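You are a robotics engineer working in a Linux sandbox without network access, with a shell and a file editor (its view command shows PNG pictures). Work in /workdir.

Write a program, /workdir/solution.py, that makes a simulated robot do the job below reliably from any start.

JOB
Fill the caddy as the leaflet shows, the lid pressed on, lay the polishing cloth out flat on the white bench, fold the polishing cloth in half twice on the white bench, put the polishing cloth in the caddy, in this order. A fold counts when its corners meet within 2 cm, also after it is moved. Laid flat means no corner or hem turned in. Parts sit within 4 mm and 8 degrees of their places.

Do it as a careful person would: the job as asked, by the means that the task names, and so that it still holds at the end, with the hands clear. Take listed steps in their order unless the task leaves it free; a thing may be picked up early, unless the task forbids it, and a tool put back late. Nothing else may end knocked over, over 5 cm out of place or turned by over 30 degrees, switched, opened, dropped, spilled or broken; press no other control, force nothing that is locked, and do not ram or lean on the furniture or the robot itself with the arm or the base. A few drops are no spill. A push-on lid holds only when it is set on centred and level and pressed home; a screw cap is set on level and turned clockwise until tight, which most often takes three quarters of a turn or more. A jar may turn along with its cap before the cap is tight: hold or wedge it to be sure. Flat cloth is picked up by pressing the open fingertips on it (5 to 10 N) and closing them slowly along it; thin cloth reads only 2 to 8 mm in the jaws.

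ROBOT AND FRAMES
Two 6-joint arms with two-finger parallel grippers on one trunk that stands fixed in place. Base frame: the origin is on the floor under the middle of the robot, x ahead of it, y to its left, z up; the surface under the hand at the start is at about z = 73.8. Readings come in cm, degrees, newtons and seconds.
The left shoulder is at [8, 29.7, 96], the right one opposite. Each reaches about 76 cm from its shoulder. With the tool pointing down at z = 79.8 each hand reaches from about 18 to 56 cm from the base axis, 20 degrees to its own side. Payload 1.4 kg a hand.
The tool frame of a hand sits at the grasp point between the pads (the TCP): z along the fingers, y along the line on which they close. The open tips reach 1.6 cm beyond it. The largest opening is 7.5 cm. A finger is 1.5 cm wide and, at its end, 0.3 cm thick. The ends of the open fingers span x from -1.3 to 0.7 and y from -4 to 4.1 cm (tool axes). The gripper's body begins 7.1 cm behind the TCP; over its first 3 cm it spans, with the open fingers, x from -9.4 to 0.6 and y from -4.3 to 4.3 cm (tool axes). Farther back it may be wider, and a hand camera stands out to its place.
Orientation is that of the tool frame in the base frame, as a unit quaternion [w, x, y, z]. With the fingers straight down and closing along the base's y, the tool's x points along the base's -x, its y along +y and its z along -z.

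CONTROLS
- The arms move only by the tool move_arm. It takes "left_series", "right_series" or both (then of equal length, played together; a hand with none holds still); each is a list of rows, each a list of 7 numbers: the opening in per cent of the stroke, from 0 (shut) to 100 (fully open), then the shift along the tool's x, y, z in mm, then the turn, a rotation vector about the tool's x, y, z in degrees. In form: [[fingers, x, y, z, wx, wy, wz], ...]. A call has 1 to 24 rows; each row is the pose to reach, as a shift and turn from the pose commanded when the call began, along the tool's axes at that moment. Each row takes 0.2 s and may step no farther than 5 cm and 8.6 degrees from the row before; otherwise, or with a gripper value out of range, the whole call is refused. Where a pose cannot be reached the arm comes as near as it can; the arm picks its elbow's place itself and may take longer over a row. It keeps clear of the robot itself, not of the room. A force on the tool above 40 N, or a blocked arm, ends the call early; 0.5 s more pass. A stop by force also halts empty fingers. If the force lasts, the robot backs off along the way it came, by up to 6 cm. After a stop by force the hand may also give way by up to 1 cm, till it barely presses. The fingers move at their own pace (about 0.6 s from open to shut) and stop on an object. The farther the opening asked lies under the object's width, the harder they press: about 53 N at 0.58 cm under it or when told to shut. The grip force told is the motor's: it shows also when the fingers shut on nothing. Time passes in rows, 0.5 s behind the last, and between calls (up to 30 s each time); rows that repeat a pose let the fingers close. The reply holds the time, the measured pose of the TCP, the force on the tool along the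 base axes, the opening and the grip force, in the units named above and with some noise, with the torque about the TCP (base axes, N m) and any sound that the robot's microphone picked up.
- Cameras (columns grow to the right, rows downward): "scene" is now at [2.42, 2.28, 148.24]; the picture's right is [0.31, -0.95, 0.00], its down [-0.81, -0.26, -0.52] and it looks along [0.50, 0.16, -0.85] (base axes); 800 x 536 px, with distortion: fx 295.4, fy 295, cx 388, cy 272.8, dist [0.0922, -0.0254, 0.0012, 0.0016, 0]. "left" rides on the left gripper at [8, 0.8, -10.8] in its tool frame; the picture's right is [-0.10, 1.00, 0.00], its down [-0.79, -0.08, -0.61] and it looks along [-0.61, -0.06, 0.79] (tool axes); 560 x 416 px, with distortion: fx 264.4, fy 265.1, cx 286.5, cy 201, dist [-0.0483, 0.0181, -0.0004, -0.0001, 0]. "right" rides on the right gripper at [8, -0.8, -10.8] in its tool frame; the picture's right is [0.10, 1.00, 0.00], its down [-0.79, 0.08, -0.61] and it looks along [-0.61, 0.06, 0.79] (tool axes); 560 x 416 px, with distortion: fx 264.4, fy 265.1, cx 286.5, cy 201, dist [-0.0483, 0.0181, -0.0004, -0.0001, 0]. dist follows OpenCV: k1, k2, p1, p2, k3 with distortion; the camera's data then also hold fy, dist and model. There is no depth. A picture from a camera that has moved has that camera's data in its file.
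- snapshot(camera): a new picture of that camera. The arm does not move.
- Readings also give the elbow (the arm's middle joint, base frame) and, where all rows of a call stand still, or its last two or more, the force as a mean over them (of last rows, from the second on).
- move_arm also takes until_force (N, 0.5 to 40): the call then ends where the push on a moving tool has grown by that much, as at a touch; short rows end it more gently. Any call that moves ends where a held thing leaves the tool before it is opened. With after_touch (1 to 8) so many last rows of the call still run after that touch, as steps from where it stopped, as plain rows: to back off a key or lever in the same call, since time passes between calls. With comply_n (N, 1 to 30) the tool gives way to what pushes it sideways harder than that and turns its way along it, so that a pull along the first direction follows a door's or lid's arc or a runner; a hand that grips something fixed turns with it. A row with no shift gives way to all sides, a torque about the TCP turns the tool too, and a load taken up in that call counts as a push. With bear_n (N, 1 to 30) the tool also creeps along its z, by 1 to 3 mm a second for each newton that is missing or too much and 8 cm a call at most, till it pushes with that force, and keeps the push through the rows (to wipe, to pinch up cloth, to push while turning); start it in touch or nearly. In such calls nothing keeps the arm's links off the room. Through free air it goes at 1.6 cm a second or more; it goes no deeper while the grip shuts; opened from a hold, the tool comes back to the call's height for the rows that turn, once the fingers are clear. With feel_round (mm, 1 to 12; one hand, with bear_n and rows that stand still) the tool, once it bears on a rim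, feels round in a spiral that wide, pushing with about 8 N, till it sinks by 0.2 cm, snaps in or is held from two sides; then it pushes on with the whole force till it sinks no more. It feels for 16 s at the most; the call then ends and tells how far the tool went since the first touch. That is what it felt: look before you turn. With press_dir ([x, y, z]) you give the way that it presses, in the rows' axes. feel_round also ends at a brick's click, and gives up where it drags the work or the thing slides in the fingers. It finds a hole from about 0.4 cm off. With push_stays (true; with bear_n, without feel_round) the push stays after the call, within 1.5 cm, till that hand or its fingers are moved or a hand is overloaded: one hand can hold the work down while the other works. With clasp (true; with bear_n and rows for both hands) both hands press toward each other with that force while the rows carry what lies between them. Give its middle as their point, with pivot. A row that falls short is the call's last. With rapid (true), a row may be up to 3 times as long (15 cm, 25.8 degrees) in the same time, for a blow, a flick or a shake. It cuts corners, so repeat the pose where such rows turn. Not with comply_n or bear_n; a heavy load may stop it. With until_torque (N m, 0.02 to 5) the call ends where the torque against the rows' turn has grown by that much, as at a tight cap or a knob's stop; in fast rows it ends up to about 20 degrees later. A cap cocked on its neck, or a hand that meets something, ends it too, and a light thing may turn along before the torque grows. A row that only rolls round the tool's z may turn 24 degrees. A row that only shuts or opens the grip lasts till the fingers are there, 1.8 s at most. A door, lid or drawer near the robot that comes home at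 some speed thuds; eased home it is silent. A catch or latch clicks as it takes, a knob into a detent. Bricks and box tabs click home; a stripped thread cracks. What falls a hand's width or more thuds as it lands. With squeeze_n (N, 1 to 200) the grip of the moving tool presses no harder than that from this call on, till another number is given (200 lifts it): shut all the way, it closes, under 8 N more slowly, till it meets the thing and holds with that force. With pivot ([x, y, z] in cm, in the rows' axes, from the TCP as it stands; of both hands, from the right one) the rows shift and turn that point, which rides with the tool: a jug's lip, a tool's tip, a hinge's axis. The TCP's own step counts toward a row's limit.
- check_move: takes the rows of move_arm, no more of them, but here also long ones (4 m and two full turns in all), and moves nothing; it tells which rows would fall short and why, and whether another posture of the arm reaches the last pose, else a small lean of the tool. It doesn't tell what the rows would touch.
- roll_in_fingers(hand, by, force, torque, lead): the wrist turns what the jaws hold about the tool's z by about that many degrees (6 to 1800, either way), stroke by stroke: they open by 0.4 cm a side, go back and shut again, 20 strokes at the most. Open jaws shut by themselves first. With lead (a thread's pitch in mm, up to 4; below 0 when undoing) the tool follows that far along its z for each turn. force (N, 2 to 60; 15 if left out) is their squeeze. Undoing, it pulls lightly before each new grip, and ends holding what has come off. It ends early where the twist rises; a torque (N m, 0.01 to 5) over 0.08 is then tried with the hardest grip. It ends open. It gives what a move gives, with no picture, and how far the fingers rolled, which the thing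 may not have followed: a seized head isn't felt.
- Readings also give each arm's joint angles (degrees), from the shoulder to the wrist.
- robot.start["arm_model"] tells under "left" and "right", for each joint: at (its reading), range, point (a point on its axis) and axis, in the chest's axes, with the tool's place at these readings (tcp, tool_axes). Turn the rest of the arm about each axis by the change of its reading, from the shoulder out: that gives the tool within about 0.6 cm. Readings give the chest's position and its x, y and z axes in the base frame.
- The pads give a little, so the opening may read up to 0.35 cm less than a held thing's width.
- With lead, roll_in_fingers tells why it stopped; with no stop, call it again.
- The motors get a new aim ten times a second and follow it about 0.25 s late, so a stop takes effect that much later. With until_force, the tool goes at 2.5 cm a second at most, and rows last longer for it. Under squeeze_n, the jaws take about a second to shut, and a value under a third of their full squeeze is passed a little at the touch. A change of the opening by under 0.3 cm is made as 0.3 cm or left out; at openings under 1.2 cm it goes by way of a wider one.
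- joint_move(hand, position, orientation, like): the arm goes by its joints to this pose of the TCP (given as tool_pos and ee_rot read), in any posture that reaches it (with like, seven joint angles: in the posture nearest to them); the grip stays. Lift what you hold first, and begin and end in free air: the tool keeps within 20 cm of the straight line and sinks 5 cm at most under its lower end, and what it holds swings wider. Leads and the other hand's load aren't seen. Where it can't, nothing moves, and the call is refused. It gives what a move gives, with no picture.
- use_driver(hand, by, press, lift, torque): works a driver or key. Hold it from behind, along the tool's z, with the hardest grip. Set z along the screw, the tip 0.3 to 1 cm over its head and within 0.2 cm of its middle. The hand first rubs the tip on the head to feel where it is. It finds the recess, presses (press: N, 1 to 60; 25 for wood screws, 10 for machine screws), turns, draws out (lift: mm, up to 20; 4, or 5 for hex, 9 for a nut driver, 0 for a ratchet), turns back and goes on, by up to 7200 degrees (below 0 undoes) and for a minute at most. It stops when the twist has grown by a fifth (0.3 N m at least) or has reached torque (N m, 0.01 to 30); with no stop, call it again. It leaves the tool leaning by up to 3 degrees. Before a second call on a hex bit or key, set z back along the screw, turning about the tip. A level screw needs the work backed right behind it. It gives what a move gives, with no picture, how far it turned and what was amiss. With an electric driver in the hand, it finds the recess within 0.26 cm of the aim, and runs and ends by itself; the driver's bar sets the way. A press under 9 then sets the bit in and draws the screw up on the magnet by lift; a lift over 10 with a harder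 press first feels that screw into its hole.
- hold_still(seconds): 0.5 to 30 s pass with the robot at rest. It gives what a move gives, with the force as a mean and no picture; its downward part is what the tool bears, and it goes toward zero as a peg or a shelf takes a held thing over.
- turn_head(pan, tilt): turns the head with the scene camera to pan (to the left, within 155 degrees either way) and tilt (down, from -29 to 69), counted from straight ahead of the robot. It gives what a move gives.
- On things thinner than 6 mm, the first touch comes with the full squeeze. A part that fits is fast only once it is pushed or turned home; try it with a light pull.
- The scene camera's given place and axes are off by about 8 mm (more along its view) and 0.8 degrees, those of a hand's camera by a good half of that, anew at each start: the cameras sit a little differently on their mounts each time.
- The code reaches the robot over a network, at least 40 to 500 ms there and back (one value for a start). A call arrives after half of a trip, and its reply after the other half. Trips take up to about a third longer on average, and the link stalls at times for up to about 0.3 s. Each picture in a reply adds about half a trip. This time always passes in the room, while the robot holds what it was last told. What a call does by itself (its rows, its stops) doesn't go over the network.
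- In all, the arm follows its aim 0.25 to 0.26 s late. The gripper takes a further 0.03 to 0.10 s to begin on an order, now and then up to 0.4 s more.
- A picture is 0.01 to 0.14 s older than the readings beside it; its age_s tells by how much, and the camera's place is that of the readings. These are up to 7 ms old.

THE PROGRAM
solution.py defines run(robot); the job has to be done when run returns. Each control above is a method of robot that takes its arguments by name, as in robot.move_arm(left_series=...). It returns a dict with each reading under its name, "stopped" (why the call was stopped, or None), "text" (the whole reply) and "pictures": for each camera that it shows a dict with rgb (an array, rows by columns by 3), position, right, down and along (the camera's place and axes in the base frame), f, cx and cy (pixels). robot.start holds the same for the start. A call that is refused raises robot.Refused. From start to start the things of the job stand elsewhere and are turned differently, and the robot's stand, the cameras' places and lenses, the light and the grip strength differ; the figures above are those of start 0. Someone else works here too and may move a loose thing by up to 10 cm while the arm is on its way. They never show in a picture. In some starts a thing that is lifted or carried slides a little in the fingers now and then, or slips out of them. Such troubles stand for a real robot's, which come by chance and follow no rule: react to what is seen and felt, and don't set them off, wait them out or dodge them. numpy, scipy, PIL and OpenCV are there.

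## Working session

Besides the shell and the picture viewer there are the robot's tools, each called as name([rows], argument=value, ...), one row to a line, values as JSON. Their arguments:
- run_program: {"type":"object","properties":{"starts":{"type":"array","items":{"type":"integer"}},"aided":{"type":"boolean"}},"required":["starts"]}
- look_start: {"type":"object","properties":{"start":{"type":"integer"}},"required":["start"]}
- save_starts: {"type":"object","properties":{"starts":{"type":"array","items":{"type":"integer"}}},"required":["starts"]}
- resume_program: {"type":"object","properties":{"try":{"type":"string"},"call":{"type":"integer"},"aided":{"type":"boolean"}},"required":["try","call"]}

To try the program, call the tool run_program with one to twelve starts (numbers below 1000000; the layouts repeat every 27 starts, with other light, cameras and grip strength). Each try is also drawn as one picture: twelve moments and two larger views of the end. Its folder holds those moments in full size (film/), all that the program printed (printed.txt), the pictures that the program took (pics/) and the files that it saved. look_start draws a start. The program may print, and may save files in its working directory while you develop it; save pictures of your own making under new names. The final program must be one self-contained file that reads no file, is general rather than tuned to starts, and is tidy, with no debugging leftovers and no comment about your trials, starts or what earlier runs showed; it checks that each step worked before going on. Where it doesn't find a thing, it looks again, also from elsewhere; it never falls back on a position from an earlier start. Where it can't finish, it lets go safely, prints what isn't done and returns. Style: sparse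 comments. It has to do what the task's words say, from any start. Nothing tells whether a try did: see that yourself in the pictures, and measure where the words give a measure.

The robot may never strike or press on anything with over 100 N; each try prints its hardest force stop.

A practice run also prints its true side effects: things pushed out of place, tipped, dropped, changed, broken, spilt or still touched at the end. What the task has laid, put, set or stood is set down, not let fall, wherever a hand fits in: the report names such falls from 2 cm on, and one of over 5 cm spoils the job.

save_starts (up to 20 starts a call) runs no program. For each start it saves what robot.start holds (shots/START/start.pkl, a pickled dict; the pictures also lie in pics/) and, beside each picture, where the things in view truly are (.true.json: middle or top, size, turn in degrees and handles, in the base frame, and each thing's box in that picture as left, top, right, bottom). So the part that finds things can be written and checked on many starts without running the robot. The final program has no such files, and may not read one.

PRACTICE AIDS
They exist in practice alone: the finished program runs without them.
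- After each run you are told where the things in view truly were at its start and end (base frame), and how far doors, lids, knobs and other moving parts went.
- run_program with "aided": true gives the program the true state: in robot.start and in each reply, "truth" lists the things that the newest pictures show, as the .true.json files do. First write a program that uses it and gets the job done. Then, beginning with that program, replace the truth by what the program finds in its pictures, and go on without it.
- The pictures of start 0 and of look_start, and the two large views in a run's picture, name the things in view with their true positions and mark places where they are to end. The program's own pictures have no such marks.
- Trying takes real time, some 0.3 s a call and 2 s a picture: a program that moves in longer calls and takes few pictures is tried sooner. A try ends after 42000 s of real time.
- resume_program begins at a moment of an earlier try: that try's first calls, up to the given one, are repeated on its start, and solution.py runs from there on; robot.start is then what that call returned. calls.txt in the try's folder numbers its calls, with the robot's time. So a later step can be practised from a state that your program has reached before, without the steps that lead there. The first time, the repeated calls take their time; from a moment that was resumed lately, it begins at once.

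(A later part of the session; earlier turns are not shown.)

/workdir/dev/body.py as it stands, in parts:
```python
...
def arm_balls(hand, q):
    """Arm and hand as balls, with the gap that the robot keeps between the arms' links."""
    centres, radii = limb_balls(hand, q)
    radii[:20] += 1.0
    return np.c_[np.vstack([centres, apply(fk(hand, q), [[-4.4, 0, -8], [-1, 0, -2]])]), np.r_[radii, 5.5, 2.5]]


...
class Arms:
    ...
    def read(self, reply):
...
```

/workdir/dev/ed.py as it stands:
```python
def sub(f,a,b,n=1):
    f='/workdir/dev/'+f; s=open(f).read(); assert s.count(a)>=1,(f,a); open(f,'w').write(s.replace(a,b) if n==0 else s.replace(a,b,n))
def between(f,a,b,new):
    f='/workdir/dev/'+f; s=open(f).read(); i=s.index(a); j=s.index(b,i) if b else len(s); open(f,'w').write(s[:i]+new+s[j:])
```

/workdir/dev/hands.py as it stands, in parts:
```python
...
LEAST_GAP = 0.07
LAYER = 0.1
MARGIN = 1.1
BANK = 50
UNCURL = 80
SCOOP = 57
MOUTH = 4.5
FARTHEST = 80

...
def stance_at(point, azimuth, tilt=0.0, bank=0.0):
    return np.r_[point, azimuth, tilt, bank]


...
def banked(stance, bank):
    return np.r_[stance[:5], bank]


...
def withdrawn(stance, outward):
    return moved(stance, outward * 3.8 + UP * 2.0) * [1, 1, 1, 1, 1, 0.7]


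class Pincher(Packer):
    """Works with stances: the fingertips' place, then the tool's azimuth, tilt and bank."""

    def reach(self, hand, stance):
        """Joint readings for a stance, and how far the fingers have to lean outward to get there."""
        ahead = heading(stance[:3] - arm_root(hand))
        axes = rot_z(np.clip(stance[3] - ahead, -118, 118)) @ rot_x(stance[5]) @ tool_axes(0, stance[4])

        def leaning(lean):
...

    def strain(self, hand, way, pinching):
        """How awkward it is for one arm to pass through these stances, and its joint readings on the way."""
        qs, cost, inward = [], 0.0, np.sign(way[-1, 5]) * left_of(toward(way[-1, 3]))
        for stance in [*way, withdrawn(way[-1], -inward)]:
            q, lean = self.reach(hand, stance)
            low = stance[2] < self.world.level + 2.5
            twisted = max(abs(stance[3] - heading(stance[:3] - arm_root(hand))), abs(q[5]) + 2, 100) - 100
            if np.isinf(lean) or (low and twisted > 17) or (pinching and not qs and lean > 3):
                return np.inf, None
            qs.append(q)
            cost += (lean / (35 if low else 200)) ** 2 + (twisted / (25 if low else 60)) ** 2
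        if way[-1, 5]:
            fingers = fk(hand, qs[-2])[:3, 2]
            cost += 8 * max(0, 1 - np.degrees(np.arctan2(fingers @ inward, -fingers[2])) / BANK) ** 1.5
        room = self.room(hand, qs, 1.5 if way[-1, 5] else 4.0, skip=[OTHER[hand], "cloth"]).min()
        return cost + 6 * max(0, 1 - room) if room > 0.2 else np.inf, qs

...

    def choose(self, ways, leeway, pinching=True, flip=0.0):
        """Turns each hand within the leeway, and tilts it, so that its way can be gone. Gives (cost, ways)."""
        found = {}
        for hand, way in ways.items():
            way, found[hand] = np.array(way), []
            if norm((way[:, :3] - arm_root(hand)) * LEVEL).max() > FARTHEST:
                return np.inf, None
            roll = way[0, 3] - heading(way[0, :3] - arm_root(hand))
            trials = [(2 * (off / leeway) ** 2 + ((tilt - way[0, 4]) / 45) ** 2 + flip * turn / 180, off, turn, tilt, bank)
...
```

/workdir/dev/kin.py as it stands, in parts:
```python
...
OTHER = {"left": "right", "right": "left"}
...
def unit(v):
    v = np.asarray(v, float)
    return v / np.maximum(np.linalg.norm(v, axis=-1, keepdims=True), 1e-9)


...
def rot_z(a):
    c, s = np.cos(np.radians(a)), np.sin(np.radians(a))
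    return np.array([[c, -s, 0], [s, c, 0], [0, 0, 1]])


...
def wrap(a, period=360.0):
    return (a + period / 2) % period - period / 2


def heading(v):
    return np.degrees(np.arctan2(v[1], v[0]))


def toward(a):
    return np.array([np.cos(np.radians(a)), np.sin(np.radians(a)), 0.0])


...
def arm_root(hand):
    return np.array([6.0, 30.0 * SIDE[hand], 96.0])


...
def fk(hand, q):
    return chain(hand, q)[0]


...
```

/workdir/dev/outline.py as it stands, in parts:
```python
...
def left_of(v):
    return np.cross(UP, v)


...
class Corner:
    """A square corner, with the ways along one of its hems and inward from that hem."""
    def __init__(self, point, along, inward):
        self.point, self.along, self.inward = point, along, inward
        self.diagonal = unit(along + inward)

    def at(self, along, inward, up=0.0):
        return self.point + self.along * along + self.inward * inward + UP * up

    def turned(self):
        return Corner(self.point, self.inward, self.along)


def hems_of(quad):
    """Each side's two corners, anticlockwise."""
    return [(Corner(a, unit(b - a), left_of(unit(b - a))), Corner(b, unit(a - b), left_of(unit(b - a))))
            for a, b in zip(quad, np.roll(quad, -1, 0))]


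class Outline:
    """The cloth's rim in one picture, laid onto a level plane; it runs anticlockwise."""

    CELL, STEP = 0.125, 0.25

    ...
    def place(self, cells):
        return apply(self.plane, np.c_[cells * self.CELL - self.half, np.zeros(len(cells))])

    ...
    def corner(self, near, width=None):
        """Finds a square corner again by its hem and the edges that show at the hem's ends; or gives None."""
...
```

```bash
cd /workdir/dev && cat ed.py && cat > /tmp/p1.py <<'E'
from ed import *
sub('outline.py','''        self.diagonal = unit(along + inward)
''','''        self.diagonal, self.spin = unit(along + inward), np.sign(left_of(along) @ inward)
''')
sub('outline.py','''        return Corner(self.point, self.inward, self.along)
''','''        return Corner(self.point, self.inward, self.along)

    def shifted(self, by):
        return Corner(self.point + by, self.along, self.inward)

    def swung(self, angle, pivot):
        R = rot_z(angle)
        return Corner(pivot + R @ (self.point - pivot), R @ self.along, R @ self.inward)

    def pointed(self):
        """With its diagonal as the way inward."""
        return self.swung(-45 * self.spin, self.point)
''')
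sub('hands.py','''LAYER = 0.1
MARGIN = 1.1
BANK = 50
UNCURL = 80
SCOOP = 57
MOUTH = 4.5
''','''MARGIN = 1.1
BANK = 50
WIDE = 7.0
''')
sub('hands.py','''class Pincher(Packer):''','''def clash(between):
    return 0.4 * max(0, 4 - between) ** 2 if between > 1.8 else np.inf


class Sweep(namedtuple("Sweep", "start end aside bite bank short low thickness width pointed hand tilt", defaults=[None, False, None, 0])):
    """A grip that leaves no kink: the lower finger slides along a hem, toward a corner, and gradually under it."""

    def stance(self, corner, along, inward, height, bank):
        point = corner.at(along, inward, height)
        ahead = heading(point - arm_root(self.hand))
        return stance_at(point, ahead + wrap(heading(corner.along) - ahead), self.tilt, bank * corner.spin)

    def opened(self, corner, along, inward, height, bank, gap=WIDE):
        """With the tip of the lower finger at this place."""
        slope = np.radians(bank)
        return self.stance(corner, along, inward + np.cos(slope) * gap / 2, height + np.sin(slope) * (gap / 2 + 0.3), bank)

    def watching(self, corner):
        return self.stance(corner, *((4, -1) if self.width else (-1, 0)), 0, 0)

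    def closing(self, corner, gap):
        rise = 1 - 0.7 * gap / WIDE
        return self.opened(corner.pointed() if self.pointed else corner, self.aside,
                           self.bite * np.sqrt(1 + self.pointed) + 0.3 * rise, rise, self.bank, gap)

    def course(self, corner, bank=15):
        steps = ((0, -0.6, 0, bank), (0.15, -0.6, -0.3, bank), (0.5, 0.4, -0.3, bank),
                 (0.8, self.bite - 0.6, -0.2, self.bank - 8), (1, self.bite, 0.3, self.bank))
        way = [self.opened(corner, self.start + share * (self.end - self.start), *rest) for share, *rest in steps]
        return way + [self.closing(corner, WIDE)]

    def holding(self, corner, back, rise, bank):
        """With the held hem over a corner's hem, or some way inward of it and higher."""
        return self.stance(corner.pointed() if self.pointed else corner, self.aside, self.short + back, self.low + rise, bank)


class Pincher(Packer):''')
between('hands.py','''    def strain(self''','''    def choose(self''','''    def eased(self, hand, stance):
        """The stance, banked away from the robot so that it needs less of a lean."""
        away, best = np.sign(left_of(toward(stance[3])) @ (stance[:3] - arm_root(hand))), (np.inf, stance)
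        for change in range(0, 64, 4):
            if change < best[0]:
                trial = banked(stance, stance[5] + away * change)
                best = min(best, (change + 2.5 * self.reach(hand, trial)[1], trial), key=lambda option: option[0])
        return best[1]

    def strain(self, hand, way, exact):
        """How awkward it is for an arm to pass through these stances, the first ones with no lean. Also gives its balls."""
        qs, cost, inward = [], 0.0, np.sign(way[-1][5]) * left_of(toward(way[-1][3]))
        for stance in [*way, withdrawn(way[-1], -inward)]:
            q, lean = self.reach(hand, stance)
            low = stance[2] < self.world.level + 3.5
            twisted = max(abs(stance[3] - heading(stance[:3] - arm_root(hand))), abs(q[5]) + 2, 100) - 100
            if np.isinf(lean) or (low and twisted > 23) or (len(qs) < exact and lean > 3):
                return np.inf, None
            qs.append(q)
            cost += (lean / (35 if low else 200)) ** 2 + (twisted / (25 if low else 60)) ** 2
        if way[-1][5]:
            fingers = fk(hand, qs[-2])[:3, 2]
            cost += 8 * max(0, 1 - np.degrees(np.arctan2(fingers @ inward, -fingers[2])) / BANK) ** 1.5
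        room = self.room(hand, qs, 1.5 if way[-1][5] else 4.0, skip=[OTHER[hand], "cloth"]).min()
        if exact > 1:
            room = min(room, *self.room(hand, qs[:exact], WIDE, skip=[OTHER[hand], "cloth"]))
        return (cost + 6 * max(0, 1 - room), [arm_balls(hand, q) for q in qs]) if room > 0.2 else (np.inf, None)

    def choose(self''')
E
grep -n "def between" -A8 ed.py >/dev/null; python - <<'E'
import re
print(open('/workdir/dev/kin.py').read()[:5200])
E
```

```text
def sub(f,a,b,n=1):
    f='/workdir/dev/'+f; s=open(f).read(); assert s.count(a)>=1,(f,a); open(f,'w').write(s.replace(a,b) if n==0 else s.replace(a,b,n))
def between(f,a,b,new):
    f='/workdir/dev/'+f; s=open(f).read(); i=s.index(a); j=s.index(b,i) if b else len(s); open(f,'w').write(s[:i]+new+s[j:])
import contextlib
import itertools
from collections import namedtuple

import numpy as np
import cv2
from scipy import interpolate, ndimage, optimize, spatial
from scipy.spatial.transform import Rotation

HANDS = ("left", "right")
SIDE = {"left": 1.0, "right": -1.0}
OTHER = {"left": "right", "right": "left"}
UP = np.array([0.0, 0.0, 1.0])


# ---------------------------------------------------------------- geometry

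def unit(v):
    v = np.asarray(v, float)
    return v / np.maximum(np.linalg.norm(v, axis=-1, keepdims=True), 1e-9)


def norm(v):
    return np.linalg.norm(v, axis=-1)


def rot_x(a):
    c, s = np.cos(np.radians(a)), np.sin(np.radians(a))
    return np.array([[1, 0, 0], [0, c, -s], [0, s, c]])


def rot_y(a):
    c, s = np.cos(np.radians(a)), np.sin(np.radians(a))
    return np.array([[c, 0, s], [0, 1, 0], [-s, 0, c]])


def rot_z(a):
    c, s = np.cos(np.radians(a)), np.sin(np.radians(a))
    return np.array([[c, -s, 0], [s, c, 0], [0, 0, 1]])


def rot_vec(v):
    return cv2.Rodrigues(np.radians(np.asarray(v, float)))[0]


def turn_of(R):
    return np.degrees(Rotation.from_matrix(R).as_rotvec())


def pose(R=None, p=(0, 0, 0)):
    T = np.eye(4)
    if R is not None:
        T[:3, :3] = R
    T[:3, 3] = p
    return T


def inv(T):
    return pose(T[:3, :3].T, -T[:3, :3].T @ T[:3, 3])


def apply(T, pts):
    return np.asarray(pts, float) @ T[:3, :3].T + T[:3, 3]


def shifted(T, d):
    return pose(T[:3, :3], T[:3, 3] + d)


def twist(v):
    return pose(rot_vec(v[3:]), v[:3])


def untwist(T):
    return np.r_[T[:3, 3], turn_of(T[:3, :3])]


def blend(A, B, t):
    return A @ twist(t * untwist(inv(A) @ B))


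def wrap(a, period=360.0):
    return (a + period / 2) % period - period / 2


def heading(v):
    return np.degrees(np.arctan2(v[1], v[0]))


def toward(a):
    return np.array([np.cos(np.radians(a)), np.sin(np.radians(a)), 0.0])


def tool_axes(azimuth, tilt):
    """Jaws level, fingers leaning from straight down toward the azimuth."""
    return rot_z(azimuth) @ rot_y(-tilt) @ np.diag([-1.0, 1.0, -1.0])


# ---------------------------------------------------------------- arm model

SHOULDER_OUT, UPPER_ARM, WRIST_LINK = 2.0, 26.4, 7.4
FOREARM = np.array([24.5, 0.0, 6.0])
WRIST_TO_TCP = np.array([4.4, 0.0, 16.63])
TOOL_AT_ZERO = np.array([[0.0, 0, 1], [0, 1, 0], [-1, 0, 0]])
JOINT_MIN = np.array([-145.0, -52, 16, -87, -86, -116])
JOINT_MAX = np.array([145.0, 116, 172, 87, 86, 116])


def arm_root(hand):
    return np.array([6.0, 30.0 * SIDE[hand], 96.0])


def chain(hand, q):
    """Tool pose and the points shoulder, elbow, forearm's end, wrist."""
    R = rot_z(q[0])
    shoulder = arm_root(hand) + R[:, 0] * SHOULDER_OUT
    R = R @ rot_y(q[1])
    elbow = shoulder + R[:, 2] * UPPER_ARM
    R = R @ rot_y(q[2] - 90)
    fore = elbow + R @ FOREARM
    R = R @ rot_y(q[3])
    wrist = fore + R[:, 0] * WRIST_LINK
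    R = R @ rot_z(q[4]) @ rot_x(q[5]) @ TOOL_AT_ZERO
    return pose(R, wrist + R @ WRIST_TO_TCP), np.array([shoulder, elbow, fore, wrist])


def fk(hand, q):
    return chain(hand, q)[0]


def ik(hand, T, strict=True):
    R = T[:3, :3]
    w = T[:3, 3] - R @ WRIST_TO_TCP - arm_root(hand)
    q1 = heading(w)
    M = rot_z(-q1) @ R @ TOOL_AT_ZERO.T
    q5 = np.degrees(np.arcsin(np.clip(M[1, 0], -1, 1)))
    pitch = np.degrees(np.arctan2(-M[2, 0], M[0, 0]))
    q6 = np.degrees(np.arctan2(-M[1, 2], M[1, 1]))
    out = np.hypot(w[0], w[1]) - SHOULDER_OUT - WRIST_LINK * np.cos(np.radians(pitch))
    up = w[2] + WRIST_LINK * np.sin(np.radians(pitch))
    a, b = UPPER_ARM, norm(FOREARM)
    c = (out * out + up * up - a * a - b * b) / (2 * a * b)
    if strict and abs(c) > 1:
        return None
    bend = np.arccos(np.clip(c, -1, 1))
    q2 = np.degrees(np.arctan2(out, up) - np.arctan2(b * np.sin(bend), a + b * np.cos(bend)))
    q3 = np.degrees(bend + np.arctan2(FOREARM[2], FOREARM[0]))
    q = np.array([q1, q2, q3, wrap(pitch + 90 - q2 - q3), q5, q6])
    if strict and ((q < JOINT_MIN) | (q > JOINT_MAX)).any():
        return None
    return q


def jacobian(hand, q):
    """Shift (cm) and turn (degrees) of the tool in base axes for each degree of a joint."""
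    T, (shoulder, elbow, fore, wrist) = chain(hand, q)
    plane = rot_z(q[0])
    axes = np.array([UP, plane[:, 1], plane[:, 1], plane[:, 1],
                     (plane @ rot_y(q[1] + q[2] + q[3] - 90))[:, 2], T[:3, 2]])
    at = np.array([arm_root(hand), shoulder, elbow, fore, wrist, wrist])
    return np.vstack([np.radians(np.cross(axes, T[:3, 3] - at)).T, axes.T])
```

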